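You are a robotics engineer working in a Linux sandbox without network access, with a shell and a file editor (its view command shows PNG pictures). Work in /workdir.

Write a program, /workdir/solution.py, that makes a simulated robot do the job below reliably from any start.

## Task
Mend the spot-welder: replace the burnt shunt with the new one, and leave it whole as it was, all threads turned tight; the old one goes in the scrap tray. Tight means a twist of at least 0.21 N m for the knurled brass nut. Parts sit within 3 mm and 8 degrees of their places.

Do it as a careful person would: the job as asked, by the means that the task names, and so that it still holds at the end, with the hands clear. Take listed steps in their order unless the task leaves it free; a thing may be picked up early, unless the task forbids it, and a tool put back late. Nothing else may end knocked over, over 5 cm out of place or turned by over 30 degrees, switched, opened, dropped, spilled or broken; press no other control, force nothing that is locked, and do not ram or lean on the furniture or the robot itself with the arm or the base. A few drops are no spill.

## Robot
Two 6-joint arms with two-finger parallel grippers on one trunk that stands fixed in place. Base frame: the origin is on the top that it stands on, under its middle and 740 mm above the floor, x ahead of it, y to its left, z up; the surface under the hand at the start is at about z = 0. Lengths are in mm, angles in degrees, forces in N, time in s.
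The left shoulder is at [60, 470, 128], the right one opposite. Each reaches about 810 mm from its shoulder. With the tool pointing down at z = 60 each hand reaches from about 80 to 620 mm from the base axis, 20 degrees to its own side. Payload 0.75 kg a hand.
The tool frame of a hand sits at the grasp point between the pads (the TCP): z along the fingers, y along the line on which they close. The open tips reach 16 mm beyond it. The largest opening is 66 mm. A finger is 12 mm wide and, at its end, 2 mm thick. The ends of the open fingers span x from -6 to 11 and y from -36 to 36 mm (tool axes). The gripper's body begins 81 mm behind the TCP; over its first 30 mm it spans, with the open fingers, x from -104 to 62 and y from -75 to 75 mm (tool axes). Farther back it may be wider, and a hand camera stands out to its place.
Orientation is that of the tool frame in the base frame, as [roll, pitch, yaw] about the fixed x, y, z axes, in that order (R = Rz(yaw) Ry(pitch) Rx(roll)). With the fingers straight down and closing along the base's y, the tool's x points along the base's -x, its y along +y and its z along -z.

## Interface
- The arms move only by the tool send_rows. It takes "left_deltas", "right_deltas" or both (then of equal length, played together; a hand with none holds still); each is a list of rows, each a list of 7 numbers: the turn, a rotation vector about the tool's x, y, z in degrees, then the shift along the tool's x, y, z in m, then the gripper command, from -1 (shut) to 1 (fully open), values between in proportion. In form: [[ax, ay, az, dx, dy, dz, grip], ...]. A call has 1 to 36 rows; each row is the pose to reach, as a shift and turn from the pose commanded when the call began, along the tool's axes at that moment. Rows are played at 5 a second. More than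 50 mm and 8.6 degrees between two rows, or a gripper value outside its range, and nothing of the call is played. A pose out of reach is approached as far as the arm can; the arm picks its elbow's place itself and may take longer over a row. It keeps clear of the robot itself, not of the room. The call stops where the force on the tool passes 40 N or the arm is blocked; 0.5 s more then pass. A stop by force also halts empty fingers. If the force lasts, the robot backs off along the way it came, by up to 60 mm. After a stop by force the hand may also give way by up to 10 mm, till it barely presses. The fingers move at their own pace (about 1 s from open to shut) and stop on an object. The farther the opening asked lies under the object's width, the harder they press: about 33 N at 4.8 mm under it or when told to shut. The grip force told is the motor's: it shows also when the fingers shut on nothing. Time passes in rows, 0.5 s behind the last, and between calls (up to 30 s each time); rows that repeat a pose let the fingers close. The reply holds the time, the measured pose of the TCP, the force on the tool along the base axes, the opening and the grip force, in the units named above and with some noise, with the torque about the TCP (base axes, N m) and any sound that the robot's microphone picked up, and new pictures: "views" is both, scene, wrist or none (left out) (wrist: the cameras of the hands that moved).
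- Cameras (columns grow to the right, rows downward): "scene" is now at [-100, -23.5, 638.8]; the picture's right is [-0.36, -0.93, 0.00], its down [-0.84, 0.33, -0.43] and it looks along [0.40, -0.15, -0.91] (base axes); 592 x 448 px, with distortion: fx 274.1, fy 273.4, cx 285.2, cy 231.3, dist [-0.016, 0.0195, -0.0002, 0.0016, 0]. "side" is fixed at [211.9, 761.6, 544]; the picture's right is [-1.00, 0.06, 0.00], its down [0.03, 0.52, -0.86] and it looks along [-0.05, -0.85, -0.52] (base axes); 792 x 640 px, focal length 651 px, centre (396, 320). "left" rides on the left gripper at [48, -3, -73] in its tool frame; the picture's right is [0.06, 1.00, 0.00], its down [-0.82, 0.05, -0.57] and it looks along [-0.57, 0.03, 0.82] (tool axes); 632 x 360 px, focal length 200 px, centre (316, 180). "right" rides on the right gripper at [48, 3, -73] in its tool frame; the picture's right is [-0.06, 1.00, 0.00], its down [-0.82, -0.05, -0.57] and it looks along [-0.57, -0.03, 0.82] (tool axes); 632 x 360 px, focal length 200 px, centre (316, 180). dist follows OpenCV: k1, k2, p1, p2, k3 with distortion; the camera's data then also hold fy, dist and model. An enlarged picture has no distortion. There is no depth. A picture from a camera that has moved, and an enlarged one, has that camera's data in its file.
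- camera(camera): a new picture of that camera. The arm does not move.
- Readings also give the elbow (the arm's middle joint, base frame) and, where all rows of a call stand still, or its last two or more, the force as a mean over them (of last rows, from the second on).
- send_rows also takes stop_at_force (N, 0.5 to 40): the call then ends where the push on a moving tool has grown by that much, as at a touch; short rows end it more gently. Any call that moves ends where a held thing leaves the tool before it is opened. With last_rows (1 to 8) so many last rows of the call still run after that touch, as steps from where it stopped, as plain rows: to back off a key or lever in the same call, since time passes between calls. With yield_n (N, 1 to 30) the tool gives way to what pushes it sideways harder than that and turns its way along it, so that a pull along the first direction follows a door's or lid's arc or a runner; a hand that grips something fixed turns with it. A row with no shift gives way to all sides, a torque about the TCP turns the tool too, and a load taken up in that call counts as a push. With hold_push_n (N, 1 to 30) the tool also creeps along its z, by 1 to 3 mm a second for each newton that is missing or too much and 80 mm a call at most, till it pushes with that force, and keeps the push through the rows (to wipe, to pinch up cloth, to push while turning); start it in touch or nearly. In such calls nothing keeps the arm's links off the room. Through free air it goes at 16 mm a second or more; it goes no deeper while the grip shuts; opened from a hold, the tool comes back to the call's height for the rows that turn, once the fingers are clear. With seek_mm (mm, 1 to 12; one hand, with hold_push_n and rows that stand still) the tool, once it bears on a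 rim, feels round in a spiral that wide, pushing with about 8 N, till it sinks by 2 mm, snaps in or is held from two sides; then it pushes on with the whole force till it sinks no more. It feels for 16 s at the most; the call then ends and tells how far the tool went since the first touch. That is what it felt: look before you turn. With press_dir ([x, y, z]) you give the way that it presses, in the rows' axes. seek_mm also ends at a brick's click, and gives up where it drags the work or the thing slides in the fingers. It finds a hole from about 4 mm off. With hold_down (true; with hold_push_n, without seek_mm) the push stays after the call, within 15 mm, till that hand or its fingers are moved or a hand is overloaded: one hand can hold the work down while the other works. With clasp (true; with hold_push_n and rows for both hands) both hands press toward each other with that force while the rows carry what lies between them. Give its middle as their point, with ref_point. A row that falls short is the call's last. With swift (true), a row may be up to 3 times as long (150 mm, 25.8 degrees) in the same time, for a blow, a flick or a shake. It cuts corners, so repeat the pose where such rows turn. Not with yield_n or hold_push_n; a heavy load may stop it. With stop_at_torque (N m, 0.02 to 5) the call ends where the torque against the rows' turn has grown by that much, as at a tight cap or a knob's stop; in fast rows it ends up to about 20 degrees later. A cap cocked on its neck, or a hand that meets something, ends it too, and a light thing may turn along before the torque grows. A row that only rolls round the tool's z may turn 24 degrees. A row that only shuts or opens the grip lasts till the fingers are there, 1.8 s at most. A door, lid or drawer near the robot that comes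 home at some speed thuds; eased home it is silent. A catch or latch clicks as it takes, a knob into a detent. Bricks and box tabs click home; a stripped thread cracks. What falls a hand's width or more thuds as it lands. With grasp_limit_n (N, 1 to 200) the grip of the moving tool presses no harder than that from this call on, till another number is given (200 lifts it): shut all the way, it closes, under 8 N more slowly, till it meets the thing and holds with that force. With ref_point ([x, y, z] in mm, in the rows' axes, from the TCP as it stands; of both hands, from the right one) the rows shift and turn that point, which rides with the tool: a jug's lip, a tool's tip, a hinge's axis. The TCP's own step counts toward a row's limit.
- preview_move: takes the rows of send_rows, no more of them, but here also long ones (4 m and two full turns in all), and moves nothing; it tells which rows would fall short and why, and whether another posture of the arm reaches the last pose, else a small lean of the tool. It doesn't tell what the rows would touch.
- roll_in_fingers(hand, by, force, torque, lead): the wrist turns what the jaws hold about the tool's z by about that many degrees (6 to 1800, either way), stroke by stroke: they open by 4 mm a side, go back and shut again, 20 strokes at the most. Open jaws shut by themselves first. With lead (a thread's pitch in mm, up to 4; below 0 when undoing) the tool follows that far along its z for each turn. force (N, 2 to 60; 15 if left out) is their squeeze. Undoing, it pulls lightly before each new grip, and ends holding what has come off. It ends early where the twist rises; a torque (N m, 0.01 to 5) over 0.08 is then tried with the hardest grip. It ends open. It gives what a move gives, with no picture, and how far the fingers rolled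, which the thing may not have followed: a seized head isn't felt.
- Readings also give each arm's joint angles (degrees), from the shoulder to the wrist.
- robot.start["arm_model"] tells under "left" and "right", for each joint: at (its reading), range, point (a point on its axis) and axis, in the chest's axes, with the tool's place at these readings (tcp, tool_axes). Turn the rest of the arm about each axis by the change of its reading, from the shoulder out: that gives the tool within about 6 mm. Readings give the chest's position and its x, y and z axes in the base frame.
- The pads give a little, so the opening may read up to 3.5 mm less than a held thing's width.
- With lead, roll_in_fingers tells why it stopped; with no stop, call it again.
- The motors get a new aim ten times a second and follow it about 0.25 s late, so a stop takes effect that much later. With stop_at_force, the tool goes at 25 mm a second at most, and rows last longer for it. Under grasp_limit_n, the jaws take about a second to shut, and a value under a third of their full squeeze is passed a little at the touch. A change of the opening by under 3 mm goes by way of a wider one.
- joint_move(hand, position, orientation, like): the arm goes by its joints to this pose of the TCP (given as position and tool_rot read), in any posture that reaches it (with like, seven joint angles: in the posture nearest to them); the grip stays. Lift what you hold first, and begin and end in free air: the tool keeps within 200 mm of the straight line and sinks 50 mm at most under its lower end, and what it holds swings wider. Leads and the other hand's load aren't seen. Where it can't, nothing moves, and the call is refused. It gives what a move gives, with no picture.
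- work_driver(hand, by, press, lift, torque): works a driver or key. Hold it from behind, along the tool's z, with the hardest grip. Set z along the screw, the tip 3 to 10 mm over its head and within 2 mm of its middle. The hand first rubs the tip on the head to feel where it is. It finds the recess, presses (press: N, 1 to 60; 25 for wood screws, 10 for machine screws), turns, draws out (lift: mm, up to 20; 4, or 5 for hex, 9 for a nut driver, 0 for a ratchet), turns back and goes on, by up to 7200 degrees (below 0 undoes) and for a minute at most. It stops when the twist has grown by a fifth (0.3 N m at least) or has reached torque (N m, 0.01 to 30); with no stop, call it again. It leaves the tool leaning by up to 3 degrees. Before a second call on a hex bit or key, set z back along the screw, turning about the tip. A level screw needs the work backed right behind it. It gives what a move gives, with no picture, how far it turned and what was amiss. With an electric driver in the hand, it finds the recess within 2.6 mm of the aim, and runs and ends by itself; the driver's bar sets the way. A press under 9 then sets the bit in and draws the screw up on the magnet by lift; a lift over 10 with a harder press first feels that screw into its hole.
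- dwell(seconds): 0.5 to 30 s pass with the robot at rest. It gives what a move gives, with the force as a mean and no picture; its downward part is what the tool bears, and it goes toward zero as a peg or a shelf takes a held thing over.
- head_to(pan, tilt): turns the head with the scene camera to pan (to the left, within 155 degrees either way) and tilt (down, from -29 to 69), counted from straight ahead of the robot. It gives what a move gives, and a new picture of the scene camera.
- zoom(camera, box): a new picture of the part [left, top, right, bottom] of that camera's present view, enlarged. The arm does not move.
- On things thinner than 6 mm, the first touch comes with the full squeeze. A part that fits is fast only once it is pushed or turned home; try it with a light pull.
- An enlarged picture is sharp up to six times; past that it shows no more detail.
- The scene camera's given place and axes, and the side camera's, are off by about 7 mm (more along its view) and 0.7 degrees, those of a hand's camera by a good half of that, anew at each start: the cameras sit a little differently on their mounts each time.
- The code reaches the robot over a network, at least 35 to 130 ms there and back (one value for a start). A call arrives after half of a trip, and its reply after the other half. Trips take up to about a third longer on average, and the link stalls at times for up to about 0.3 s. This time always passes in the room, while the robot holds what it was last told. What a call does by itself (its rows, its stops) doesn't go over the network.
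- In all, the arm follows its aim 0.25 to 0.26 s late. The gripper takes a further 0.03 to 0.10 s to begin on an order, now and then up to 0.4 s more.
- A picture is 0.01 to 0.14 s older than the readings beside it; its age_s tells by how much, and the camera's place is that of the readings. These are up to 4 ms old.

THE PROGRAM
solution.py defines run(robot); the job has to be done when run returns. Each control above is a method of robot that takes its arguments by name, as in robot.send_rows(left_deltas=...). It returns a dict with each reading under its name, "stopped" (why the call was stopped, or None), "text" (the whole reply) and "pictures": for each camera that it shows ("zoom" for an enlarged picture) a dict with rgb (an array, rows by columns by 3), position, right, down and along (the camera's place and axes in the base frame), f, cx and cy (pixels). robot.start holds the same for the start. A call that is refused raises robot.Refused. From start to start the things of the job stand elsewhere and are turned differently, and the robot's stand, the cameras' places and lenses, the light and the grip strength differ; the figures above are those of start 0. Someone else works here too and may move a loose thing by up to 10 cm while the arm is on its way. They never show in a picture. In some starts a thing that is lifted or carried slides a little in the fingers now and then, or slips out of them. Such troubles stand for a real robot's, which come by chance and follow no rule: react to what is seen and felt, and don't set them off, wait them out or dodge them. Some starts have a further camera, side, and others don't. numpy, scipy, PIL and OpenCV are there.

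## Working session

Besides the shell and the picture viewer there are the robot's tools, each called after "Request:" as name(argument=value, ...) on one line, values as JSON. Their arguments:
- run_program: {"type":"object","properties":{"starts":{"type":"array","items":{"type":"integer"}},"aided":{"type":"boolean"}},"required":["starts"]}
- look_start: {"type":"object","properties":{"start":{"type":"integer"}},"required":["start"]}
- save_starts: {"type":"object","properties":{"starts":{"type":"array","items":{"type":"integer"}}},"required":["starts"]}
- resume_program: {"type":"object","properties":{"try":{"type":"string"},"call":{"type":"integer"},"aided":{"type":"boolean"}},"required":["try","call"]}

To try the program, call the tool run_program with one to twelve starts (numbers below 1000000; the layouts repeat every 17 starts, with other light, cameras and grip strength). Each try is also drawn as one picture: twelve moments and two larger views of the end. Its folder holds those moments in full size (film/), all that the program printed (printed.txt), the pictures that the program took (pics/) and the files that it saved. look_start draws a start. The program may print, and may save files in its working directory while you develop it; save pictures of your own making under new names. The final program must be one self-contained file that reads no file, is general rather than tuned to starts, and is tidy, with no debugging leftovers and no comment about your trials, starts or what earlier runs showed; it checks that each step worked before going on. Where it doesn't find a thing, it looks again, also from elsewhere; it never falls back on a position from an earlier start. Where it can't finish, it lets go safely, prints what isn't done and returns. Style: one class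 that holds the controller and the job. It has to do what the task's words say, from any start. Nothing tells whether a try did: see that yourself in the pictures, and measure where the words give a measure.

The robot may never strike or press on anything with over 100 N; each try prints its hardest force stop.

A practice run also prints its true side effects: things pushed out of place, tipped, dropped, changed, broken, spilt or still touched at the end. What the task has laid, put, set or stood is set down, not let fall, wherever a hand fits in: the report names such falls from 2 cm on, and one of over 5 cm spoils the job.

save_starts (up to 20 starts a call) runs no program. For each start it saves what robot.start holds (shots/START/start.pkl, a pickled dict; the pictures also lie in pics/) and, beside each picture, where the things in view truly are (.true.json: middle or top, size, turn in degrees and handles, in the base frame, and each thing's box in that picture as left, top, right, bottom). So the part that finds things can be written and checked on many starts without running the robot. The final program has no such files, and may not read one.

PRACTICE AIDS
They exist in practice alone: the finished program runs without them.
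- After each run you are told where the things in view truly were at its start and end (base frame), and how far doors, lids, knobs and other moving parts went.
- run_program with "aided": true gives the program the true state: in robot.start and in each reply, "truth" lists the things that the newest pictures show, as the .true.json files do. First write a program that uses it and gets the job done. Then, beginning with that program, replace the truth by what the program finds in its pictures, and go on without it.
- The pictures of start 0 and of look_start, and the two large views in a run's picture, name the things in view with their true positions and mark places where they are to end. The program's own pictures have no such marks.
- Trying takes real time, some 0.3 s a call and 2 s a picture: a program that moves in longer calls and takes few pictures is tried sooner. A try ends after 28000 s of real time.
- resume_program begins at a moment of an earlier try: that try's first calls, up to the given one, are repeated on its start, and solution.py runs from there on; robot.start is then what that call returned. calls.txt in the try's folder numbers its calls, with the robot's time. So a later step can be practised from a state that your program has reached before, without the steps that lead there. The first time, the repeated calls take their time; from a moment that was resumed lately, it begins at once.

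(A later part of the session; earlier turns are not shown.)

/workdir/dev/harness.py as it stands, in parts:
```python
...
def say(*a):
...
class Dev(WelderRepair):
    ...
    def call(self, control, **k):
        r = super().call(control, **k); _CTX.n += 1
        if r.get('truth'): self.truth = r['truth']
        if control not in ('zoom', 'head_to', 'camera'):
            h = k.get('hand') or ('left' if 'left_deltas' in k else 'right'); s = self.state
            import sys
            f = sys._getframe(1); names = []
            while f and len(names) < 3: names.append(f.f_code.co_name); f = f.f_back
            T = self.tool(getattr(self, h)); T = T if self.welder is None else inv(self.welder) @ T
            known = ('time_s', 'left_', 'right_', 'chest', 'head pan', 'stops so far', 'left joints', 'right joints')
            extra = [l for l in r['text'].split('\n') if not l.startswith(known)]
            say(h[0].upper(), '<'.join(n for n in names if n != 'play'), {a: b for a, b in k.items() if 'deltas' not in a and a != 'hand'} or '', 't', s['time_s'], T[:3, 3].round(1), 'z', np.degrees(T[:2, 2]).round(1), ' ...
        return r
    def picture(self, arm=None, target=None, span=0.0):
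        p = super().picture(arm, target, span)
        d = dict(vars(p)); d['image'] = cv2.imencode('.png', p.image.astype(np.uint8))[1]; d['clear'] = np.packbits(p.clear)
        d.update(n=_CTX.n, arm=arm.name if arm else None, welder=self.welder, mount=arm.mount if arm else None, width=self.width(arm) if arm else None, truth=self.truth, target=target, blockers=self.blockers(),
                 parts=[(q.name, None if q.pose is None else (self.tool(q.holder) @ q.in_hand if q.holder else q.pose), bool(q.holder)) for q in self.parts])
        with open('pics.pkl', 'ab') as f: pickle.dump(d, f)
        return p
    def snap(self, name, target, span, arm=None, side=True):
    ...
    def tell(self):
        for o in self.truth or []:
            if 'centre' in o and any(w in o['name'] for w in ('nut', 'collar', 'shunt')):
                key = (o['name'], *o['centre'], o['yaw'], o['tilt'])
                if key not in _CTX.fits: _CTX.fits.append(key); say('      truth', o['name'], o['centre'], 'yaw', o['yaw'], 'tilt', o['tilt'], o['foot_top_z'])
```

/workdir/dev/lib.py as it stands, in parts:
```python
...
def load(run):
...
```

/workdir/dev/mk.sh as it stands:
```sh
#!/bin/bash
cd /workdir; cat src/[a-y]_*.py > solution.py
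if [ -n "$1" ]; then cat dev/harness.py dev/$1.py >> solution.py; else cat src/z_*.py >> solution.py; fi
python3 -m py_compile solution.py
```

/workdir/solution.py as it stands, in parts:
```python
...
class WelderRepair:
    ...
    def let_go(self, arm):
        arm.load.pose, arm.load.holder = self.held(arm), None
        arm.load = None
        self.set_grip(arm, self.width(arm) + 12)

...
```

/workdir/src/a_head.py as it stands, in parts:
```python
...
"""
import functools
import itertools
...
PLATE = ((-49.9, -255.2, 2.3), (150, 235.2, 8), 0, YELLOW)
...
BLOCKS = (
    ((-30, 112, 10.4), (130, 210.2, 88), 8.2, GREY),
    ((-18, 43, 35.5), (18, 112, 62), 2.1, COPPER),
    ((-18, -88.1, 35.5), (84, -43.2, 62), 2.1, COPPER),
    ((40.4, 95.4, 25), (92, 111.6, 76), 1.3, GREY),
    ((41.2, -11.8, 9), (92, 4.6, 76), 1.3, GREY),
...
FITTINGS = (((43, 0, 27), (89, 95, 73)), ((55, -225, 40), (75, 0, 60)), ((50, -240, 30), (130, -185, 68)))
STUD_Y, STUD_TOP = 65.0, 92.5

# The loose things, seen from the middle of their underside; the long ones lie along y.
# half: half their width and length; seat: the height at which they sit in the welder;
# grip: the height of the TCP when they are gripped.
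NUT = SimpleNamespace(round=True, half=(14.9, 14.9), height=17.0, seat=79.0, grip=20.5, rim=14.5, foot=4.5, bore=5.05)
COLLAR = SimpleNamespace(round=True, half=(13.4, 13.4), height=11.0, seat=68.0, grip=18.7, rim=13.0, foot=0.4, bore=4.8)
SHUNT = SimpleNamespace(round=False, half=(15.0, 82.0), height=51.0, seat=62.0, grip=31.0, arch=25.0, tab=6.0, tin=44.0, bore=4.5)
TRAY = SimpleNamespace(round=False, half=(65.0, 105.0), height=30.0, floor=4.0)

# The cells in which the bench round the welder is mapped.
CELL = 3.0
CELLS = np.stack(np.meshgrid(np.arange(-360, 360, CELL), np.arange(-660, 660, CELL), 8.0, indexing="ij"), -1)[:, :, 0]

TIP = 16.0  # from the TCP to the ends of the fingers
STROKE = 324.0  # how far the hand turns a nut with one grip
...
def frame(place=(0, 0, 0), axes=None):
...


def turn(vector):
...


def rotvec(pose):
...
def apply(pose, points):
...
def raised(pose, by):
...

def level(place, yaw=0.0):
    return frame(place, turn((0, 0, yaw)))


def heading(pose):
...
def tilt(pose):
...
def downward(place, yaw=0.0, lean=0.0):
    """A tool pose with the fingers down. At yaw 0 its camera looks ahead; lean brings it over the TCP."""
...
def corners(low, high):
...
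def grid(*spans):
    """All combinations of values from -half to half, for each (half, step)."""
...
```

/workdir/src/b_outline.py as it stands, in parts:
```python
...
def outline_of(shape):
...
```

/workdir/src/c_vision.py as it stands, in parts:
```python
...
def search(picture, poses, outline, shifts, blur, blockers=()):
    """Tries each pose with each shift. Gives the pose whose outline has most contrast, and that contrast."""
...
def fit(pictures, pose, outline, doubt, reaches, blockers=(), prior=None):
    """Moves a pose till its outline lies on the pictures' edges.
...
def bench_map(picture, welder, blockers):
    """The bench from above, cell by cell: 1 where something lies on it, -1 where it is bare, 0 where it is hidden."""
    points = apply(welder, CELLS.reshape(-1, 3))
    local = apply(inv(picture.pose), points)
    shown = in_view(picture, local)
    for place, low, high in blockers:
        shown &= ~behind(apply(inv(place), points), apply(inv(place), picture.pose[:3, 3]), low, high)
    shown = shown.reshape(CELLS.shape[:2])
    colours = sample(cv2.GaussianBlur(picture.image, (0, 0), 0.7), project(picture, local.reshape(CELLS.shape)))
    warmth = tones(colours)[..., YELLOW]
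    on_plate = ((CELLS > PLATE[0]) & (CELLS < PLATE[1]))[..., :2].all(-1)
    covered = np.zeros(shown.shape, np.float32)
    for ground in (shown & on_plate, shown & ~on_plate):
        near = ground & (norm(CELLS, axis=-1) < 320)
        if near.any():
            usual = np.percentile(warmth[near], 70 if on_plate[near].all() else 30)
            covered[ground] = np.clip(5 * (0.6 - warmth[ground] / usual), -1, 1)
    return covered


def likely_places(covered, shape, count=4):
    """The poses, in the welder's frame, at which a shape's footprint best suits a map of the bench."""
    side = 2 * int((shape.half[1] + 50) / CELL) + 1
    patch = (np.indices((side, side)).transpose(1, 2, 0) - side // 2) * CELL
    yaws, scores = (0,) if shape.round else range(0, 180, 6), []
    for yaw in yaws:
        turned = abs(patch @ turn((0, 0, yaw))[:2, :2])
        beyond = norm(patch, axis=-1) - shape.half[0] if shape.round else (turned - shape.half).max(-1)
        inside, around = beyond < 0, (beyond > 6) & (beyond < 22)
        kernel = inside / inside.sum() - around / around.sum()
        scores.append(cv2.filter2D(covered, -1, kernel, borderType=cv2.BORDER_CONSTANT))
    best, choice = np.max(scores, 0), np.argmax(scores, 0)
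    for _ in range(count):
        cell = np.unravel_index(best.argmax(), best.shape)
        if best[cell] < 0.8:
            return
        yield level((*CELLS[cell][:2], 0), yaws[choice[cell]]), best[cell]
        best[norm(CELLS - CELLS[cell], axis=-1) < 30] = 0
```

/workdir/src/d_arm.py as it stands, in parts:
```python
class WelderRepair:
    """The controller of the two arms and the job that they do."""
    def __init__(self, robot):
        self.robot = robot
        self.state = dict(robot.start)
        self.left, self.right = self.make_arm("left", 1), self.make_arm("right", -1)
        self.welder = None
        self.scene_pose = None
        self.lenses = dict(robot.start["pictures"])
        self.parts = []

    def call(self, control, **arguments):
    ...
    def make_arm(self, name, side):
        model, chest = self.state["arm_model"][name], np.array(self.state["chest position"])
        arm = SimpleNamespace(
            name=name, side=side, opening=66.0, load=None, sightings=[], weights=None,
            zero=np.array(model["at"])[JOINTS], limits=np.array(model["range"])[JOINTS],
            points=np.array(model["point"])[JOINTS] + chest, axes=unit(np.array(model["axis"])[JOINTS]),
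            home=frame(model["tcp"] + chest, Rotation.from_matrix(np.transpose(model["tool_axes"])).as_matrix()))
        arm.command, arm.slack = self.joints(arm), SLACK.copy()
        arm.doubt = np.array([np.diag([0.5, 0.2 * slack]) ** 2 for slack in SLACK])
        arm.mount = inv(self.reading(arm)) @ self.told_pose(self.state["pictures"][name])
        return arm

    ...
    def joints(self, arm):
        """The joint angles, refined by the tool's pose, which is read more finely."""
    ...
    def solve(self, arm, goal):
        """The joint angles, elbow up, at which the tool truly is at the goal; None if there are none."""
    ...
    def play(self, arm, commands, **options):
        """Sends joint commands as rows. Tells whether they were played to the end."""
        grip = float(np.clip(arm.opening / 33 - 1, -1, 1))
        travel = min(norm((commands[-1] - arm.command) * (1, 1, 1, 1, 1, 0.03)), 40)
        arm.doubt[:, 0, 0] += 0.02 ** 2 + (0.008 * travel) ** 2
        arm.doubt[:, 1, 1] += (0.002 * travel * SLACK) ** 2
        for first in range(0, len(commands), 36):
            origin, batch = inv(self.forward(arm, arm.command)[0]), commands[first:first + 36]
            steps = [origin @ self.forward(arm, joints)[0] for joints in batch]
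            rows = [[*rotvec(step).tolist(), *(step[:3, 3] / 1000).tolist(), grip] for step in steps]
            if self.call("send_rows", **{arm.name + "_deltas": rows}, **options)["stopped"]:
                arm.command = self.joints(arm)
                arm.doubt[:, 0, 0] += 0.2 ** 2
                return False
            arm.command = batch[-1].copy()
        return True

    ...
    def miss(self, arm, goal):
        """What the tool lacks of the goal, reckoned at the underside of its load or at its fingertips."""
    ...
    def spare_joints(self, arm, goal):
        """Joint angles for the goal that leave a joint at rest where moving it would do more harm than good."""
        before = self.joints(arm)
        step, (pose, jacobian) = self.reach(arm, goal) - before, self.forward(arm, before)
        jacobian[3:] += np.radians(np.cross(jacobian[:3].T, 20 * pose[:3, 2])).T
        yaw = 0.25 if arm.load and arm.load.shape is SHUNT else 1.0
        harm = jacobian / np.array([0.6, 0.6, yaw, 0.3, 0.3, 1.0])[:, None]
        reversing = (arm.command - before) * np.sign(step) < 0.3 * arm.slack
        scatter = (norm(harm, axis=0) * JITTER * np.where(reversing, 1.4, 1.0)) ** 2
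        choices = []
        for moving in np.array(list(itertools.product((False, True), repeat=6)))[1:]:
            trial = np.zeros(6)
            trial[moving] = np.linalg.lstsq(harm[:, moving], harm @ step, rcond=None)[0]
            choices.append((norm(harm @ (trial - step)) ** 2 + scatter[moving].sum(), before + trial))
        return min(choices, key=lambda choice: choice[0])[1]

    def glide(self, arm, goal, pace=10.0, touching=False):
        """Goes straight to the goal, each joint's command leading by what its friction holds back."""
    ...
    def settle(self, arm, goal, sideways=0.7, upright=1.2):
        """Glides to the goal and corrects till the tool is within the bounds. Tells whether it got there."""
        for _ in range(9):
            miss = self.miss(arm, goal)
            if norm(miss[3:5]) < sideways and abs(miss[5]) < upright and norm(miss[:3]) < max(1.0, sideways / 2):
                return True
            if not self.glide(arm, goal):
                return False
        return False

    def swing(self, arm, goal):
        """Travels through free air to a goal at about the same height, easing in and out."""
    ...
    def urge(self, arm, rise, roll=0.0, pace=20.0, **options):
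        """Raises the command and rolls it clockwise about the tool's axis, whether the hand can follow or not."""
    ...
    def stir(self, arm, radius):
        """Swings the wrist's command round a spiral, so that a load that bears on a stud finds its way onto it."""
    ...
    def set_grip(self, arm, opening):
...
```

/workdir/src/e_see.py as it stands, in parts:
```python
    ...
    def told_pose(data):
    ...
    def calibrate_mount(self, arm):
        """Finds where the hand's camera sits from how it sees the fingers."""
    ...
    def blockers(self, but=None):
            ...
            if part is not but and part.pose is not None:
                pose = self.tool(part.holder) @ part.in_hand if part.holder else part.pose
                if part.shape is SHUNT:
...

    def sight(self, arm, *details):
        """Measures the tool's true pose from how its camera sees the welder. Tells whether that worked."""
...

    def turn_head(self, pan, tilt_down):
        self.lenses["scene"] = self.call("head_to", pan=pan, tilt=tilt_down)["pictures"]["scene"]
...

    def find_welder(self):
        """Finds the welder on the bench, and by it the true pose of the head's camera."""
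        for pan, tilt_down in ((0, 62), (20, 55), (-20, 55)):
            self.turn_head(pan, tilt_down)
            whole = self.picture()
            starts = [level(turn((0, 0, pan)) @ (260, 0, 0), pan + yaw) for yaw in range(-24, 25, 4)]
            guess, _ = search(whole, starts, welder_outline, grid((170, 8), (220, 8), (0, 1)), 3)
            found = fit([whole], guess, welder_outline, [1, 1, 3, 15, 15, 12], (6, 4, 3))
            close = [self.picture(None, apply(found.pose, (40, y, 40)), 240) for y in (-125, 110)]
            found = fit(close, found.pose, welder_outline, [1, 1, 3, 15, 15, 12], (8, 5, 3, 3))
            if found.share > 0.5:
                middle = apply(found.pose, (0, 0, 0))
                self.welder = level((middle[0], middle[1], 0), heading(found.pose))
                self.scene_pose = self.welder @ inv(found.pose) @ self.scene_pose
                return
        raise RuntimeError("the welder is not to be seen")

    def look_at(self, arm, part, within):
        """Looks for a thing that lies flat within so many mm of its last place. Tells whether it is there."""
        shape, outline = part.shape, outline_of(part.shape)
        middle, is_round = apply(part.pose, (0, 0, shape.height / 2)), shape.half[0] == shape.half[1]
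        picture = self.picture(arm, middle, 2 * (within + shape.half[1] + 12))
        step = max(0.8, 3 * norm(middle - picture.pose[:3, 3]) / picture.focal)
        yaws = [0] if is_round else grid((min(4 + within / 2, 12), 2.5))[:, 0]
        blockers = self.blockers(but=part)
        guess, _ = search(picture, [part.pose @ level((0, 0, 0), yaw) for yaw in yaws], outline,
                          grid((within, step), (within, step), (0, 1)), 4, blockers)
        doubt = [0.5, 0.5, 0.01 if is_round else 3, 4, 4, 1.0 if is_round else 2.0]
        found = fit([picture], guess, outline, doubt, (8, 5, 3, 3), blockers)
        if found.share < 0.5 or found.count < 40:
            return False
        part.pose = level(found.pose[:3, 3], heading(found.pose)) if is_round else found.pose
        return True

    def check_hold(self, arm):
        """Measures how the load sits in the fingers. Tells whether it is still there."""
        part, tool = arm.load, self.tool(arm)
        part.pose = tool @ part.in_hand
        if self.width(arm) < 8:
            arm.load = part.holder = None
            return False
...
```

View /workdir/tmp/m.png

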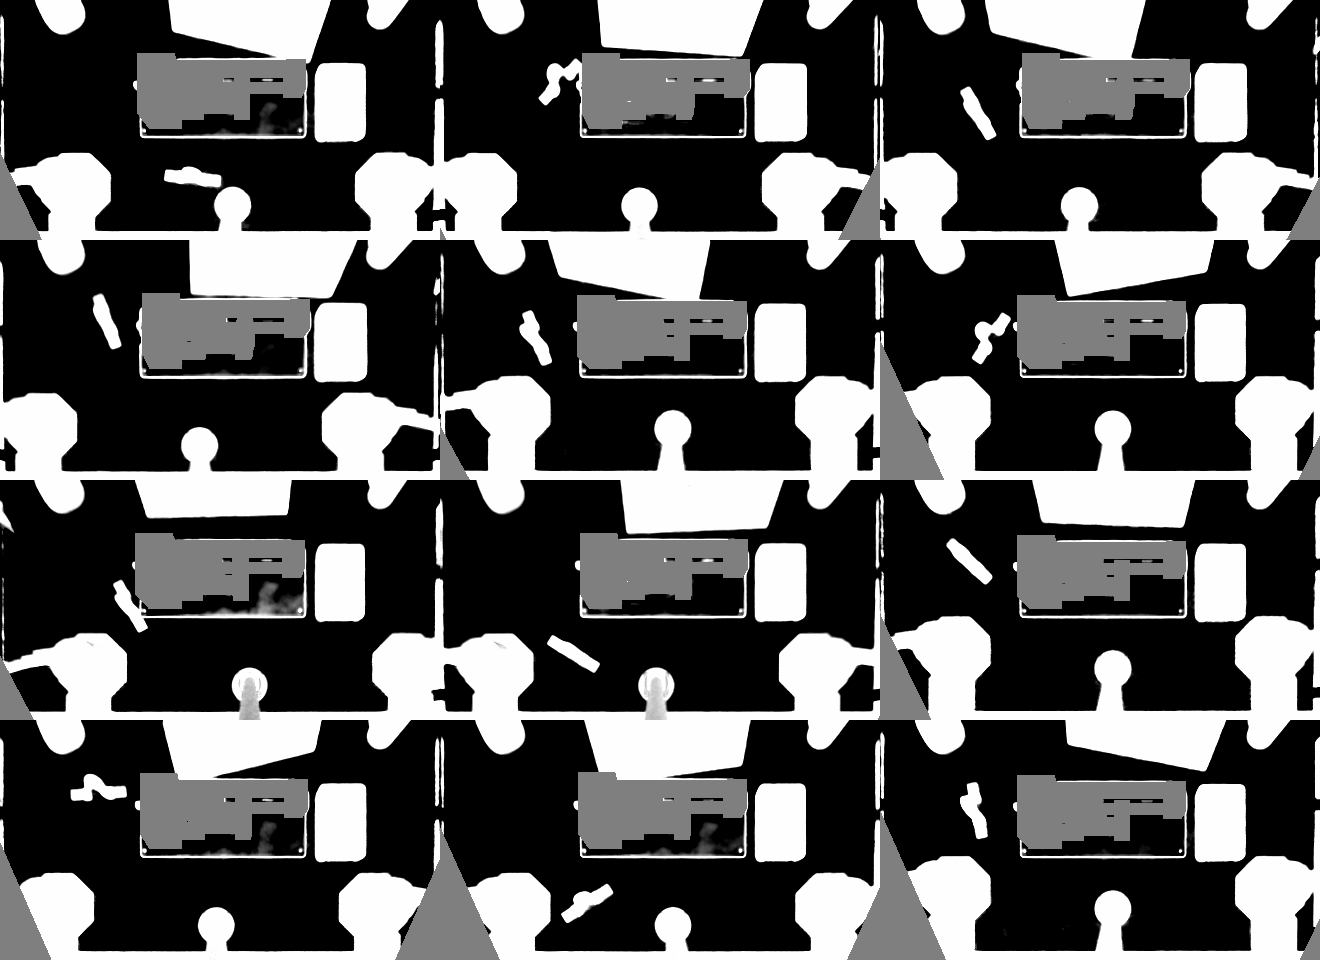

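```bash
cd /workdir && python3 - <<'E'
p='src/c_vision.py'; s=open(p).read()
a=s.index("def likely_places")
s=s[:a]+'''def likely_places(covered, shape):
    """The poses, in the welder's frame, at which a shape's footprint best suits a map of the bench."""
    side = 2 * int((shape.half[1] + 50) / CELL) + 1
    patch = (np.indices((side, side)).transpose(1, 2, 0) - side // 2) * CELL
    yaws, scores = (0,) if shape.round else range(0, 180, 6), []
    for yaw in yaws:
        turned = patch @ turn((0, 0, yaw))[:2, :2]
        beyond = norm(patch, axis=-1) - shape.half[0] if shape.round else (abs(turned) - shape.half).max(-1)
        inside, around = (area / area.sum() for area in (beyond < 0, (beyond > 6) & (beyond < 22)))
        match, lopsided = (cv2.filter2D(covered, -1, kernel, borderType=cv2.BORDER_CONSTANT)
                           for kernel in (inside - around, around * np.sign(turned[..., 0])))
        scores.append(match - 0.6 * abs(lopsided))
    best, choice = np.max(scores, 0), np.argmax(scores, 0)
    for _ in range(5):
        cell = np.unravel_index(best.argmax(), best.shape)
        if best[cell] > 0.6:
            yield level((*CELLS[cell][:2], PLATE[1][2] * ON_PLATE[cell]), yaws[choice[cell]])
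        best[norm(CELLS - CELLS[cell], axis=-1) < max(30, shape.half[1])] = 0
'''
s=s.replace("    on_plate = ((CELLS > PLATE[0]) & (CELLS < PLATE[1]))[..., :2].all(-1)\n","")
s=s.replace('''    for ground in (shown & on_plate, shown & ~on_plate):
        near = ground & (norm(CELLS, axis=-1) < 320)
        if near.any():
            usual = np.percentile(warmth[near], 70 if on_plate[near].all() else 30)
            covered[ground] = np.clip(5 * (0.6 - warmth[ground] / usual), -1, 1)
''','''    for ground, hue in ((shown & ON_PLATE, warmth), (shown & ~ON_PLATE, -warmth)):
        if ground.any():
            covered[ground] = np.clip(5 * (0.6 - hue[ground] / max(np.percentile(hue[ground], 70), 0.05)), -1, 1)
''')
open(p,'w').write(s)

p='src/a_head.py'; s=open(p).read()
s=s.replace('indexing="ij"), -1)[:, :, 0]\n','indexing="ij"), -1)[:, :, 0]\nON_PLATE = ((CELLS > PLATE[0]) & (CELLS < PLATE[1]))[..., :2].all(-1)\n')
a=s.index("# The loose things, seen"); b=s.index("# The cells in which")
s=s[:a]+'''# The loose things, seen from the middle of their underside; the long ones lie along y.
# half: half their width and length; seat: the height at which they sit in the welder;
# grip: the height of the TCP when they are gripped.
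NUT = SimpleNamespace(round=True, half=(14.9, 14.9), height=17, seat=79, grip=20.5, rim=14.5, foot=4.5, bore=5.05)
COLLAR = SimpleNamespace(round=True, half=(13.4, 13.4), height=11, seat=68, grip=18.7, rim=13, foot=0.4, bore=4.8)
SHUNT = SimpleNamespace(round=False, half=(15, 82), height=51, seat=62, grip=31, arch=25, tab=6, tin=44, bore=4.5)
TRAY = SimpleNamespace(round=False, half=(65, 105), height=30, floor=4)

'''+s[b:]
s=s.replace("STUD_Y, STUD_TOP","SOLIDS = tuple(block[:2] for block in BLOCKS) + FITTINGS\nSTUD_Y, STUD_TOP")
open(p,'w').write(s)

p='src/d_arm.py'; s=open(p).read()
s=s.replace("np.array([0.6, 0.6, yaw, 0.3, 0.3, 1.0])","np.array([0.25, 0.25, yaw, 0.3, 0.3, 0.8])")
s=s.replace("yaw = 0.25 if arm.load and arm.load.shape is SHUNT else 1.0","yaw = 0.25 if arm.load and arm.load.shape is SHUNT else 0.5")
s=s.replace("norm(miss[:3]) < max(1.0, sideways / 2)","norm(miss[:3]) < 1.3")
s=s.replace("load=None, sightings","load=None, resting=False, sightings")
s=s.replace('''        self.parts = []
''','''        self.nuts, self.collars = ([self.make_part(f"{arm.name} {name}", shape, arm) for arm in (self.left, self.right)]
                                   for name, shape in (("nut", NUT), ("collar", COLLAR)))
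        self.burnt = self.make_part("burnt shunt", SHUNT, self.right)
        self.spare = self.make_part("new shunt", SHUNT, self.left)
        self.tray = self.make_part("scrap tray", TRAY, self.right)
        self.parts = self.nuts + self.collars + [self.burnt, self.spare]

    @staticmethod
    def make_part(name, shape, arm):
        return SimpleNamespace(name=name, shape=shape, arm=arm, pose=None, seat=None, in_hand=None, on_stud=False)
''')
s=s.replace('''        grip = float(np.clip(arm.opening''','''        arm.resting = False
        grip = float(np.clip(arm.opening''')
open(p,'w').write(s)

p='src/e_see.py'; s=open(p).read()
s=s.replace("pose = self.tool(part.holder) @ part.in_hand if part.holder else part.pose","pose = self.held(part.arm) if part.arm.load is part else part.pose")
a=s.index("    def turn_head"); b=s.index("    def check_hold")
s=s[:a]+'''    def find_welder(self):
        """Finds the welder on the bench, and by it the true pose of the head's camera."""
        for pan, tilt_down in ((0, 62), (20, 55), (-20, 55)):
            self.lenses["scene"] = self.call("head_to", pan=pan, tilt=tilt_down)["pictures"]["scene"]
            self.scene_pose = self.told_pose(self.lenses["scene"])
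            whole = self.picture()
            starts = [level(turn((0, 0, pan)) @ (260, 0, 0), pan + yaw) for yaw in range(-24, 25, 4)]
            guess, _ = search(whole, starts, welder_outline, grid((170, 8), (220, 8), (0, 1)), 3)
            found = fit([whole], guess, welder_outline, [1, 1, 3, 15, 15, 12], (6, 4, 3))
            close = [self.picture(None, apply(found.pose, (40, y, 40)), 240) for y in (-125, 110)]
            found = fit(close, found.pose, welder_outline, [1, 1, 3, 15, 15, 12], (8, 5, 3, 3))
            if found.share > 0.5:
                self.welder = level((*found.pose[:2, 3], 0), heading(found.pose))
                self.scene_pose = self.welder @ inv(found.pose) @ self.scene_pose
                return
        raise RuntimeError("the welder is not to be seen")

    def obstacles(self, but=None):
        return self.blockers(but) + [(self.welder, np.add(low, 1), np.add(high, -1)) for low, high in SOLIDS]

    def look_at(self, arm, part, within, place=None):
        """Looks for a thing that lies flat within so many mm of a place, or of its last one. Tells whether it does."""
        shape, outline, blockers = part.shape, outline_of(part.shape), self.obstacles(but=part)
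        place = part.pose if place is None else place
        middle = apply(place, (0, 0, shape.height / 2))
        picture = self.picture(arm, middle, 2 * (within + shape.half[1] + 12))
        step = max(0.8, 3 * norm(middle - picture.pose[:3, 3]) / picture.focal)
        yaws = [0] if shape.round else grid((min(4 + within / 2, 12), 2.5))[:, 0]
        guess, _ = search(picture, [place @ level((0, 0, 0), yaw) for yaw in yaws], outline,
                          grid((within, step), (within, step), (0, 1)), 4, blockers)
        doubt = [0.5, 0.5, 0.01, 4, 4, 1] if shape.round else [0.5, 0.5, 3, 4, 4, 2]
        found = fit([picture], guess, outline, doubt if arm else [0.1, 0.1, *doubt[2:5], 0.1], (8, 5, 3, 3), blockers)
        if found.share < 0.5 or found.count < 40:
            return False
        part.pose = level(found.pose[:3, 3], heading(found.pose))
        return True

    def look_on_stud(self, part):
        """Looks whether a part is on its stud or studs, and how high it sits."""
        arm, outline, blockers = part.arm, outline_of(part.shape), self.blockers(but=part)
        self.sight(arm, part.seat[:3, 3])
        picture = self.picture(arm, apply(part.seat, (0, 0, 12)), 2 * part.shape.half[1] + 30)
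        guess, _ = search(picture, [part.seat], outline, grid((1, 0.5), (1, 0.5), (6, 0.5)) + (0, 0, 5), 3, blockers)
        found = fit([picture], guess, outline, [0.3, 0.3, 0.3, 0.5, 0.5, 5], (6, 4, 3), blockers, prior=part.seat)
        part.on_stud = found.share > 0.5 and found.count > 40
        if part.on_stud:
            part.pose = found.pose
        return part.on_stud

    def spot(self, arm, part):
        """Looks for a thing all over the bench, with a hand's camera or the head's. Tells whether it was found."""
        covered = bench_map(self.picture(arm), self.welder, self.obstacles(but=part))
        return any(self.look_at(arm, part, 25, self.welder @ place) for place in likely_places(covered, part.shape))

'''+s[b:]
s=s.replace("arm.load = part.holder = None","arm.load = None")
open(p,'w').write(s)
E
cat > src/f_hand.py <<'E'

    # ------------------------------------------------------------ handling

    def travel(self, arm, goal):
        """Rises clear of the welder and goes to a pose above the goal."""
        tool = self.tool(arm)
        if tool[2, 3] < CRUISE - 8 and not self.glide(arm, aloft(tool)):
            raise RuntimeError(f"the {arm.name} hand is caught: {self.state['stopped']}")
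        self.swing(arm, aloft(goal))

    def rest(self, arm):
        """Takes the arm out of the other's way and out of the head's view."""
        if not arm.resting:
            self.travel(arm, downward((280, 500 * arm.side, 240)))
            arm.resting = True

    def make_way_for(self, arm):
        self.rest(self.right if arm is self.left else self.left)

    def held(self, arm):
        """Where the load is."""
        return self.tool(arm) @ arm.load.in_hand

    @staticmethod
    def holding(arm, pose):
        """Where the tool has to be for its load to have this pose."""
        in_hand = arm.load.in_hand
        if arm.load.shape.round and tilt(in_hand) > 176:
            in_hand = downward(in_hand[:3, 3])
        return pose @ inv(in_hand)

    def within_reach(self, arm, goal):
        """Whether the hand can work at a pose and come there from above, with some roll to spare."""
        postures = [self.solve(arm, pose) for pose in (goal, raised(aloft(goal), 20))]
        return all(joints is not None and abs(joints[5]) < 160 for joints in postures)

    def close_on(self, arm, part, width):
        """Shuts the fingers on a part. Tells whether they hold something that wide."""
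        self.set_grip(arm, 0)
        if not -5 < self.width(arm) - width < 2.5:
            self.set_grip(arm, width + 12)
            return False
        arm.load, part.in_hand = part, inv(self.tool(arm)) @ part.pose
        return True

    def let_go(self, arm):
        arm.load.pose, arm.load = self.held(arm), None
        self.set_grip(arm, self.width(arm) + 12)

    def slide(self, arm, place, height, step):
        """Moves the load straight up or down to a height above a place, step by step, till something holds it back.

        Gives the height that it has come to.
        """
        now, stalls = self.held(arm)[2, 3] - place[2, 3], 0
        sense = np.sign(height - now)
        while (height - now) * sense > 1.5 and stalls < 2:
            self.glide(arm, self.holding(arm, raised(place, now + sense * step)), pace=2.5, touching=True)
            before, now = now, self.held(arm)[2, 3] - place[2, 3]
            stalls = stalls + 1 if (now - before) * sense < 0.3 * step else 0
        return now

    def lower(self, arm, place):
        """Lowers the load till it bears on something. Tells whether it then is at the place's height."""
        if self.held(arm)[2, 3] > place[2, 3] + 10:
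            self.slide(arm, place, 7, 6)
        return self.slide(arm, place, -10, 3) < 5

    def set_down(self, arm, place):
        """Puts the load down on a place below it and lets go. Tells whether that worked."""
        self.glide(arm, self.holding(arm, raised(place, 40)))
        self.sight(arm)
        if not self.check_hold(arm):
            return False
        self.settle(arm, self.holding(arm, raised(place, 9)), 2.0, 3.0)
        if not self.lower(arm, place) or not self.check_hold(arm):
            return False
        self.let_go(arm)
        return True

    def slip_on(self, arm, seat):
        """Puts the load over the end of its stud or studs. Tells whether it went on."""
        rim = raised(seat, STUD_TOP - seat[2, 3])
        self.travel(arm, self.holding(arm, rim))
        self.sight(arm, seat[:3, 3])
        for shift in ((0, 0), (0, 0), (1.5, 0), (-1.5, 0), (0, 1.5), (0, -1.5), (3, 0), (-3, 0)):
            if not self.check_hold(arm):
                return False
            self.settle(arm, self.holding(arm, raised(rim, 9)), 1.2, 2.0)
            self.sight(arm, seat[:3, 3])
            if not self.check_hold(arm):
                return False
            aim = frame((*shift, 0)) @ rim
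            self.settle(arm, self.holding(arm, raised(aim, 3.5)), 0.55, 1.5)
            if self.slide(arm, aim, -5.5, 4.5) > -3:
                self.stir(arm, 4.0)
                self.slide(arm, aim, -5.5, 4.5)
            if self.held(arm)[2, 3] < STUD_TOP - 3:
                arm.load.on_stud = True
                return self.check_hold(arm)
        return False

    def free_place(self, arm):
        """The bare spot on the bench, in front of the welder, that is handiest for an arm."""
        for _ in range(2):
            bare = (bench_map(self.picture(), self.welder, self.obstacles()) < 0) & ~ON_PLATE
            room = CELL * cv2.distanceTransform(cv2.medianBlur(bare.astype(np.uint8), 3), cv2.DIST_L2, 5)
            from_mast = norm(apply(self.welder, CELLS)[..., :2], axis=-1)
            cost = norm(CELLS - (-90, 150 * arm.side, 0), axis=-1) + 8 * np.maximum(60 - room, 0)
            fit_for_it = (room > 40) & (from_mast > 165) & (CELLS[..., 0] < -80) & (CELLS[..., 1] * arm.side > 30)
            for x, y, _ in CELLS[fit_for_it][np.argsort(cost[fit_for_it])][:2000:20]:
                place = self.welder @ level((x, y, 0))
                if self.within_reach(arm, place @ downward((0, 0, NUT.grip))):
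                    return place
            self.rest(arm)
        raise RuntimeError("there is no room on the bench")

    def find(self, part):
        """Looks for a thing that is not where it was: on its stud, from the head and then from above."""
        arm = part.arm
        if part.seat is not None and part.pose is not None and norm((part.pose - part.seat)[:2, 3]) < 15:
            self.travel(arm, part.seat @ self.grasp_for(part, part.seat).pose)
            self.set_grip(arm, 66)
            if self.look_on_stud(part):
                return
        part.pose, part.on_stud = None, False
        self.rest(arm)
        if self.spot(None, part):
            return
        for x, y, yaw in ((-60, 230, 0), (60, 330, -60), (20, 120, -20), (-110, 120, -60)):
            view = self.welder @ downward((x, y * arm.side, 200), yaw * arm.side, 15)
            if self.solve(arm, view) is not None:
                self.travel(arm, view)
                self.sight(arm)
                if self.spot(arm, part):
                    return
        raise RuntimeError(f"the {part.name} is not to be seen")

    def grasp_for(self, part, place):
        """How to grip a part that lies at a place: the tool's pose in the part's frame, and the width between the pads.

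        A shunt is the same either way round, so the grasp also tells which way it is taken.
        """
        arm, shape = part.arm, part.shape
        if shape.round:
            holds = [(downward((0, 0, shape.grip)), 2 * shape.half[0])]
            yaws = [heading(self.welder) - heading(place) + yaw for yaw in (0, 30, -30, 60, -60, 90, -90)]
        elif part is self.burnt:
            holds = [(downward((0, 0, shape.height - 5), 90 * arm.side, 20) @ frame((0, 0, -8)), 2 * shape.half[0])]
            yaws = [0, 180]
        else:
            holds = [(downward((0, 0, shape.grip), 0, lean), 2 * shape.arch) for lean in (0, -8, -16, -24)]
            toward_welder = apply(inv(place), self.welder[:3, 3])[0] > 0
            yaws = [0, 180] if toward_welder else [180, 0]
        for (pose, width), yaw in itertools.product(holds, yaws):
            turned = place @ level((0, 0, 0), yaw)
            if self.within_reach(arm, part.seat @ pose) and self.within_reach(arm, turned @ pose):
                return SimpleNamespace(pose=pose, width=width, place=turned)
        raise RuntimeError(f"the {part.name} is out of reach")

    def pick_up(self, part):
        """Takes a part from the bench. Tells whether the hand holds it."""
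        arm, grasp = part.arm, self.grasp_for(part, part.pose)
        part.pose = grasp.place
        self.travel(arm, part.pose @ grasp.pose)
        self.set_grip(arm, grasp.width + 15)
        self.glide(arm, raised(part.pose @ grasp.pose, 65))
        self.sight(arm)
        if not self.look_at(arm, part, 20):
            return False
        self.settle(arm, raised(part.pose @ grasp.pose, 45), 2.5, 5)
        self.settle(arm, raised(part.pose @ grasp.pose, 18), 1.5, 3)
        self.look_at(arm, part, 4)
        self.settle(arm, part.pose @ grasp.pose, 0.9)
        if not self.close_on(arm, part, grasp.width):
            return False
        self.glide(arm, raised(self.tool(arm), 15), pace=4)
        return self.check_hold(arm)

    def lift_off(self, part):
        """Draws a collar or a shunt off its stud or studs. Tells whether the hand holds it."""
        arm, grasp = part.arm, self.grasp_for(part, part.seat)
        self.travel(arm, part.seat @ grasp.pose)
        self.set_grip(arm, grasp.width + 13)
        self.sight(arm)
        self.settle(arm, raised(part.seat @ grasp.pose, 16), 1.5, 3)
        self.sight(arm)
        self.settle(arm, part.seat @ grasp.pose, 0.9)
        part.pose = part.seat
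        return self.close_on(arm, part, grasp.width) and self.draw_off(arm, part.seat) and self.check_hold(arm)

    def draw_off(self, arm, seat):
        """Pulls lightly on the load. Tells whether it came clear of its stud."""
        stud = STUD_TOP - seat[2, 3]
        arm.load.on_stud = self.slide(arm, seat, stud + 7, 5) < stud + 3
        return not arm.load.on_stud

    # ------------------------------------------------------------ threads

    def stroke_left(self, arm, sense):
        """How far the hand can still roll clockwise (sense 1) or the other way (sense -1, then below 0)."""
        return arm.side * arm.command[5] + sense * STROKE / 2

    def regrip(self, nut, sense):
        """Winds the open hand back for a full stroke in that sense and grips the nut. Tells whether it holds it."""
        arm = nut.arm
        if arm.load:
            self.let_go(arm)
        self.urge(arm, 0, self.stroke_left(arm, -sense))
        nut.pose = level((*nut.seat[:2, 3], max(nut.pose[2, 3], NUT.seat)), heading(self.tool(arm)) + 180)
        self.settle(arm, nut.pose @ downward((0, 0, NUT.grip)), 1.1, 1.8)
        return self.close_on(arm, nut, 2 * NUT.half[0])

    def hover_over(self, nut):
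        """Brings the open hand over a nut's stud. Tells whether the nut is on it."""
        above = nut.seat @ downward((0, 0, 48))
        self.travel(nut.arm, above)
        self.set_grip(nut.arm, 2 * NUT.half[0] + 12)
        self.sight(nut.arm)
        self.settle(nut.arm, above, 1.5, 3)
        return self.look_on_stud(nut)

    def unscrew(self, nut):
        """Turns a nut off its stud. Tells whether the hand holds it."""
        arm = nut.arm
        if not self.hover_over(nut):
            return False
        for _ in range(12):
            if not self.regrip(nut, -1):
                return False
            self.urge(arm, 4, -STROKE)
            run_up = self.held(arm)[2, 3] > NUT.seat + 4
            if run_up and self.draw_off(arm, level(nut.seat[:3, 3], heading(self.held(arm)))):
                return self.check_hold(arm)
        return False

    def screw_down(self, nut):
        """Turns a nut that sits on its stud till the twist rises. Gives what the wrist reads while it turns freely."""
        arm, running = nut.arm, []
        for _ in range(12):
            if not self.regrip(nut, 1):
                return None
            pace = 18 if self.held(arm)[2, 3] > NUT.seat + 4 else 4.5
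            if not self.urge(arm, -3, STROKE, pace, stop_at_torque=0.25):
                return max(np.median(running), 0.05) if running else 0.12
            running.append(self.twist(arm))
        return None

    def twist(self, arm):
        return self.state[arm.name + "_torque"][2]

    def tighten(self, nut):
        """Screws a nut home and tightens it, a degree at a time. Tells whether it is tight and down on its collar."""
        arm, friction = nut.arm, self.screw_down(nut)
        if friction is None:
            return False
        twists, best = [], 0.0
        while best < 1.6 * TIGHT and len(twists) < 12:
            self.urge(arm, 0, 1)
            twists.append(self.twist(arm) - friction)
            best = max(best, sum(twists[-3:]) / 3)
        self.let_go(arm)
        nut.twist = best
        return self.hover_over(nut) and nut.pose[2, 3] < NUT.seat + 2 and best > 1.2 * TIGHT
E
cat > src/g_job.py <<'E'

    # ------------------------------------------------------------ the job

    def survey(self):
        """Finds the things of the job and calibrates each arm against the welder."""
        self.rest(self.left)
        self.rest(self.right)
        self.find_welder()
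        for part in self.parts:
            part.seat = self.welder @ frame((0, STUD_Y * part.arm.side * part.shape.round, part.shape.seat))
            if part is not self.spare:
                part.pose, part.on_stud = part.seat, True
        for arm, loose in ((self.right, self.tray), (self.left, self.spare)):
            self.make_way_for(arm)
            seen = self.spot(None, loose)
            self.calibrate(arm)
            if not seen:
                self.find(loose)

    def calibrate(self, arm):
        mounted = False
        views = ((-70, 200, 200, 0), (-30, 120, 200, 0), (-50, 160, 190, -20), (0, 65, 170, -35))
        for x, y, z, yaw in 3 * views:
            view = self.welder @ downward((x, y * arm.side, z), yaw * arm.side)
            if self.solve(arm, view) is not None:
                self.swing(arm, view)
                mounted = mounted or self.calibrate_mount(arm)
                if mounted and self.sight(arm) and len(arm.sightings) == len(views):
                    return
        raise RuntimeError(f"the {arm.name} hand's camera does not make out the welder")

    def take(self, part):
        if part.arm.load is part:
            return True
        if not part.on_stud:
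            return self.pick_up(part)
        return self.unscrew(part) if part.shape is NUT else self.lift_off(part)

    def lay_aside(self, part):
        if not self.take(part):
            return False
        place = self.free_place(part.arm)
        self.travel(part.arm, self.holding(part.arm, place))
        return self.set_down(part.arm, place)

    def scrap(self, part):
        arm, tray = part.arm, self.tray
        if not self.look_at(None, tray, 20):
            self.find(tray)
        if not self.take(part):
            return False
        for _ in range(3):
            floor = level((*tray.pose[:2, 3], TRAY.floor), heading(tray.pose) % 180)
            self.travel(arm, self.holding(arm, floor))
            self.sight(arm)
            if not (self.look_at(arm, tray, 20) or self.look_at(None, tray, 20)):
                self.find(tray)
            elif norm((tray.pose - floor)[:2, 3]) < 6:
                return self.set_down(arm, floor) and self.in_tray(part)
        return False

    def in_tray(self, part):
        self.rest(part.arm)
        if not (self.look_at(None, self.tray, 20) and self.look_at(None, part, 20)):
            return False
        ends = apply(inv(self.tray.pose) @ part.pose, corners((*np.negative(SHUNT.half), 0), (*SHUNT.half, 0)))
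        return (abs(ends[:, :2]) < TRAY.half).all()

    def put_on(self, part):
        arm = part.arm
        if not (self.take(part) and self.slip_on(arm, part.seat)):
            return False
        for _ in range(3):
            if self.lower(arm, part.seat):
                self.let_go(arm)
                self.glide(arm, raised(self.tool(arm), 35))
                return self.look_on_stud(part) and part.pose[2, 3] < part.shape.seat + 2.5
            self.stir(arm, 3.0)
        return False

    def screw_on(self, nut):
        arm = nut.arm
        if nut.on_stud:
            return self.hover_over(nut) and self.tighten(nut)
        if not (self.take(nut) and self.slip_on(arm, nut.seat)):
            return False
        self.urge(arm, -1, self.stroke_left(arm, 1))
        return self.tighten(nut)

    def see_through(self, action, part):
        """Does a step; where it fails, finds the part anew and starts over."""
        self.make_way_for(part.arm)
        for _ in range(6):
            if action(part):
                return
            if part.arm.load and part.on_stud:
                self.let_go(part.arm)
            if not part.arm.load:
                self.find(part)
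        raise RuntimeError(f"the {part.name} does not go to its place")

    def withdraw(self):
        """Puts down what a hand still holds and takes both hands clear."""
        for arm in (self.left, self.right):
            with contextlib.suppress(RuntimeError, self.robot.Refused):
                if arm.load and arm.load.on_stud:
                    self.lower(arm, level(arm.load.seat[:3, 3], heading(self.held(arm))))
                    self.let_go(arm)
                elif arm.load:
                    self.lay_aside(arm.load)
            with contextlib.suppress(RuntimeError, self.robot.Refused):
                self.rest(arm)

    def mend(self):
        steps = [(self.lay_aside, part) for part in self.nuts + self.collars[::-1]]
        steps += [(self.scrap, self.burnt), (self.put_on, self.spare)]
        steps += [(self.put_on, collar) for collar in self.collars] + [(self.screw_on, nut) for nut in self.nuts[::-1]]
        try:
            self.survey()
            while steps:
                self.see_through(*steps[0])
                del steps[0]
            print("The welder is mended;", ", ".join(f"the {nut.name} took {nut.twist:.2f} N m" for nut in self.nuts))
        except (RuntimeError, self.robot.Refused) as trouble:
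            undone = ", ".join(f"{action.__name__.replace('_', ' ')} the {part.name}" for action, part in steps)
            print(f"Giving up, as {trouble}. Not done: {undone}.")
        self.withdraw()
E
cat > src/z_run.py <<'E'


def run(robot):
    WelderRepair(robot).mend()
E
python3 - <<'E'
p='/workdir/src/a_head.py'; s=open(p).read()
s=s.replace("import functools","import contextlib\nimport functools")
s=s.replace("TIP = 16.0","TIGHT = 0.21  # N m\nCRUISE = 150.0  # the height of the TCP at which a hand and its load clear the welder\nTIP = 16.0")
s=s.replace("def level(place","def aloft(pose):\n    return raised(pose, max(0.0, CRUISE - pose[2, 3]))\n\n\ndef level(place")
open(p,'w').write(s)
p='/workdir/dev/harness.py'; s=open(p).read()
s=s.replace("(self.tool(q.holder) @ q.in_hand if q.holder else q.pose), bool(q.holder))","(self.held(q.arm) if q.arm.load is q else q.pose), q.arm.load is q)")
s=s.replace("if r.get('truth'): self.truth = r['truth']","if r.get('truth'): self.truth = r['truth']; self.tell()")
s=s.replace("('nut', 'collar', 'shunt')","('nut', 'collar', 'shunt', 'tray')")
s+='''def _trace(name):
    def w(self, *a, **k):
        lab = ' '.join(getattr(x, 'name', None) or getattr(x, '__name__', '') for x in a if isinstance(x, SimpleNamespace) or callable(x))
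        if name in ('see_through', 'find'): say('>>>', name, lab)
        r = getattr(WelderRepair, name)(self, *a, **k)
        part = next((x for x in a if isinstance(x, SimpleNamespace) and hasattr(x, 'shape')), None)
        extra = []
        if name == 'check_hold' and a[0].load: extra = [a[0].load.in_hand[:3, 3], rotvec(a[0].load.in_hand @ downward((0, 0, 0)))]
        elif part is not None and part.pose is not None: extra = [(inv(self.welder) @ part.pose)[:3, 3], '%.1f' % heading(part.pose)]
        if name == 'free_place': extra = [(inv(self.welder) @ r)[:3, 3]]
        bad = isinstance(r, (bool, np.bool_)) and not r
        if bad or name not in ('sight', 'settle', 'regrip', 'close_on'): say('!!!' if bad else '===', name, lab, '' if name == 'free_place' else r, *extra)
        return r
    w.__name__ = name
    setattr(Dev, name, w)
for _n in 'see_through find spot look_at look_on_stud check_hold slip_on set_down lower pick_up lift_off unscrew tighten screw_down scrap in_tray put_on free_place sight settle regrip close_on calibrate_mount'.split(): _trace(_n)
'''
s=s.replace("names.append(f.f_code.co_name); f = f.f_back","names += [f.f_code.co_name] * (f.f_code.co_name != 'w'); f = f.f_back")
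open(p,'w').write(s)
E
cat > dev/job.py <<'E'
def run(robot):
    d = Dev(robot); d.truth = robot.start.get('truth'); d.tell()
    d.mend()
    d.snap('end', d.spare.seat[:3, 3], 150)
E
dev/mk.sh job; df -h /workdir | tail -1; du -sh runs/012*
```

```text
/dev/vda        252G  2.6G   79G   4% /
117M	runs/012_start4
```

Request:
run_program(starts=[1,8], aided=true)

```text
start 1: the program ran to its end; ended at 200 s after 108 calls; force stops 0; side effects: none; picture: runs/016_start1/film.png
truly, at the start (base frame, mm): new shunt middle [377.0, 236.0, 26.0], turned -43.0 degrees; pressure collar middle [263.0, 5.0, 74.0], turned -90.0 degrees; pressure collar middle [263.0, -125.0, 74.0], turned -90.0 degrees; knurled brass nut middle [263.0, 5.0, 88.0], turned -90.0 degrees; knurled brass nut middle [263.0, -125.0, 88.0], turned -90.0 degrees; burnt shunt middle [263.0, -60.0, 88.0], turned -90.0 degrees; scrap tray top [303.0, -415.0, 4.0], turned -90.0 degrees; scrap tray middle [303.0, -415.0, 15.0], turned -90.0 degrees; leaflet middle [568.0, -105.0, 133.0], turned -94.0 degrees; mug middle [588.0, -530.0, 48.0], turned 50.0 degrees
truly, at the end (base frame, mm): new shunt middle [377.0, 236.0, 26.0], turned -43.0 degrees; pressure collar middle [263.0, 4.0, 74.0], turned -90.0 degrees; pressure collar middle [263.0, -125.0, 74.0], turned -90.0 degrees; knurled brass nut middle [189.0, 112.0, 9.0], turned -32.0 degrees; knurled brass nut middle [263.0, -125.0, 88.0], turned -90.0 degrees; burnt shunt middle [263.0, -60.0, 88.0], turned -90.0 degrees; scrap tray top [303.0, -415.0, 4.0], turned -90.0 degrees; scrap tray middle [303.0, -415.0, 15.0], turned -90.0 degrees; mug middle [588.0, -530.0, 48.0], turned 50.0 degrees; dust mask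 middle [588.0, 410.0, 32.0], turned -70.0 degrees
Giving up, as the left hand is caught: stopped in row 7 (left hand): the held thing left the tool; the commanded pose is now the measured one. Not done: lay aside the left nut, lay aside the right nut, lay aside the right collar, lay aside the left collar, scrap the burnt shunt, put on the new shunt, put on the left collar, put on the right collar, screw on the right nut, screw on the left nut.

start 8: the program ran to its end; ended at 619 s after 394 calls; force stops 0; side effects: none; picture: runs/016_start8/film.png
truly, at the start (base frame, mm): new shunt middle [244.0, 359.0, 26.0], turned -152.0 degrees; pressure collar middle [263.0, 155.0, 74.0], turned -90.0 degrees; pressure collar middle [263.0, 25.0, 74.0], turned -90.0 degrees; knurled brass nut middle [263.0, 155.0, 88.0], turned -90.0 degrees; knurled brass nut middle [263.0, 25.0, 88.0], turned -90.0 degrees; burnt shunt middle [263.0, 90.0, 88.0], turned -90.0 degrees; scrap tray top [303.0, -265.0, 4.0], turned -90.0 degrees; scrap tray middle [303.0, -265.0, 15.0], turned -90.0 degrees; leaflet middle [613.0, 99.0, 133.0], turned -89.0 degrees
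truly, at the end (base frame, mm): new shunt middle [244.0, 359.0, 26.0], turned -152.0 degrees; pressure collar middle [150.0, 164.0, 6.0], turned -90.0 degrees; pressure collar middle [151.0, -148.0, 6.0], turned -89.0 degrees; knurled brass nut middle [150.0, 239.0, 9.0], turned -83.0 degrees; knurled brass nut middle [152.0, -72.0, 9.0], turned 114.0 degrees; burnt shunt middle [306.0, -265.0, 30.0], turned 0.0 degrees; scrap tray top [303.0, -265.0, 4.0], turned -90.0 degrees; scrap tray middle [303.0, -265.0, 15.0], turned -90.0 degrees; dust mask middle [588.0, 560.0, 32.0], turned -70.0 degrees; mug middle [588.0, -380.0, 48.0], turned 50.0 degrees
Giving up, as the burnt shunt is out of reach. Not done: scrap the burnt shunt, put on the new shunt, put on the left collar, put on the right collar, screw on the right nut, screw on the left nut.
```

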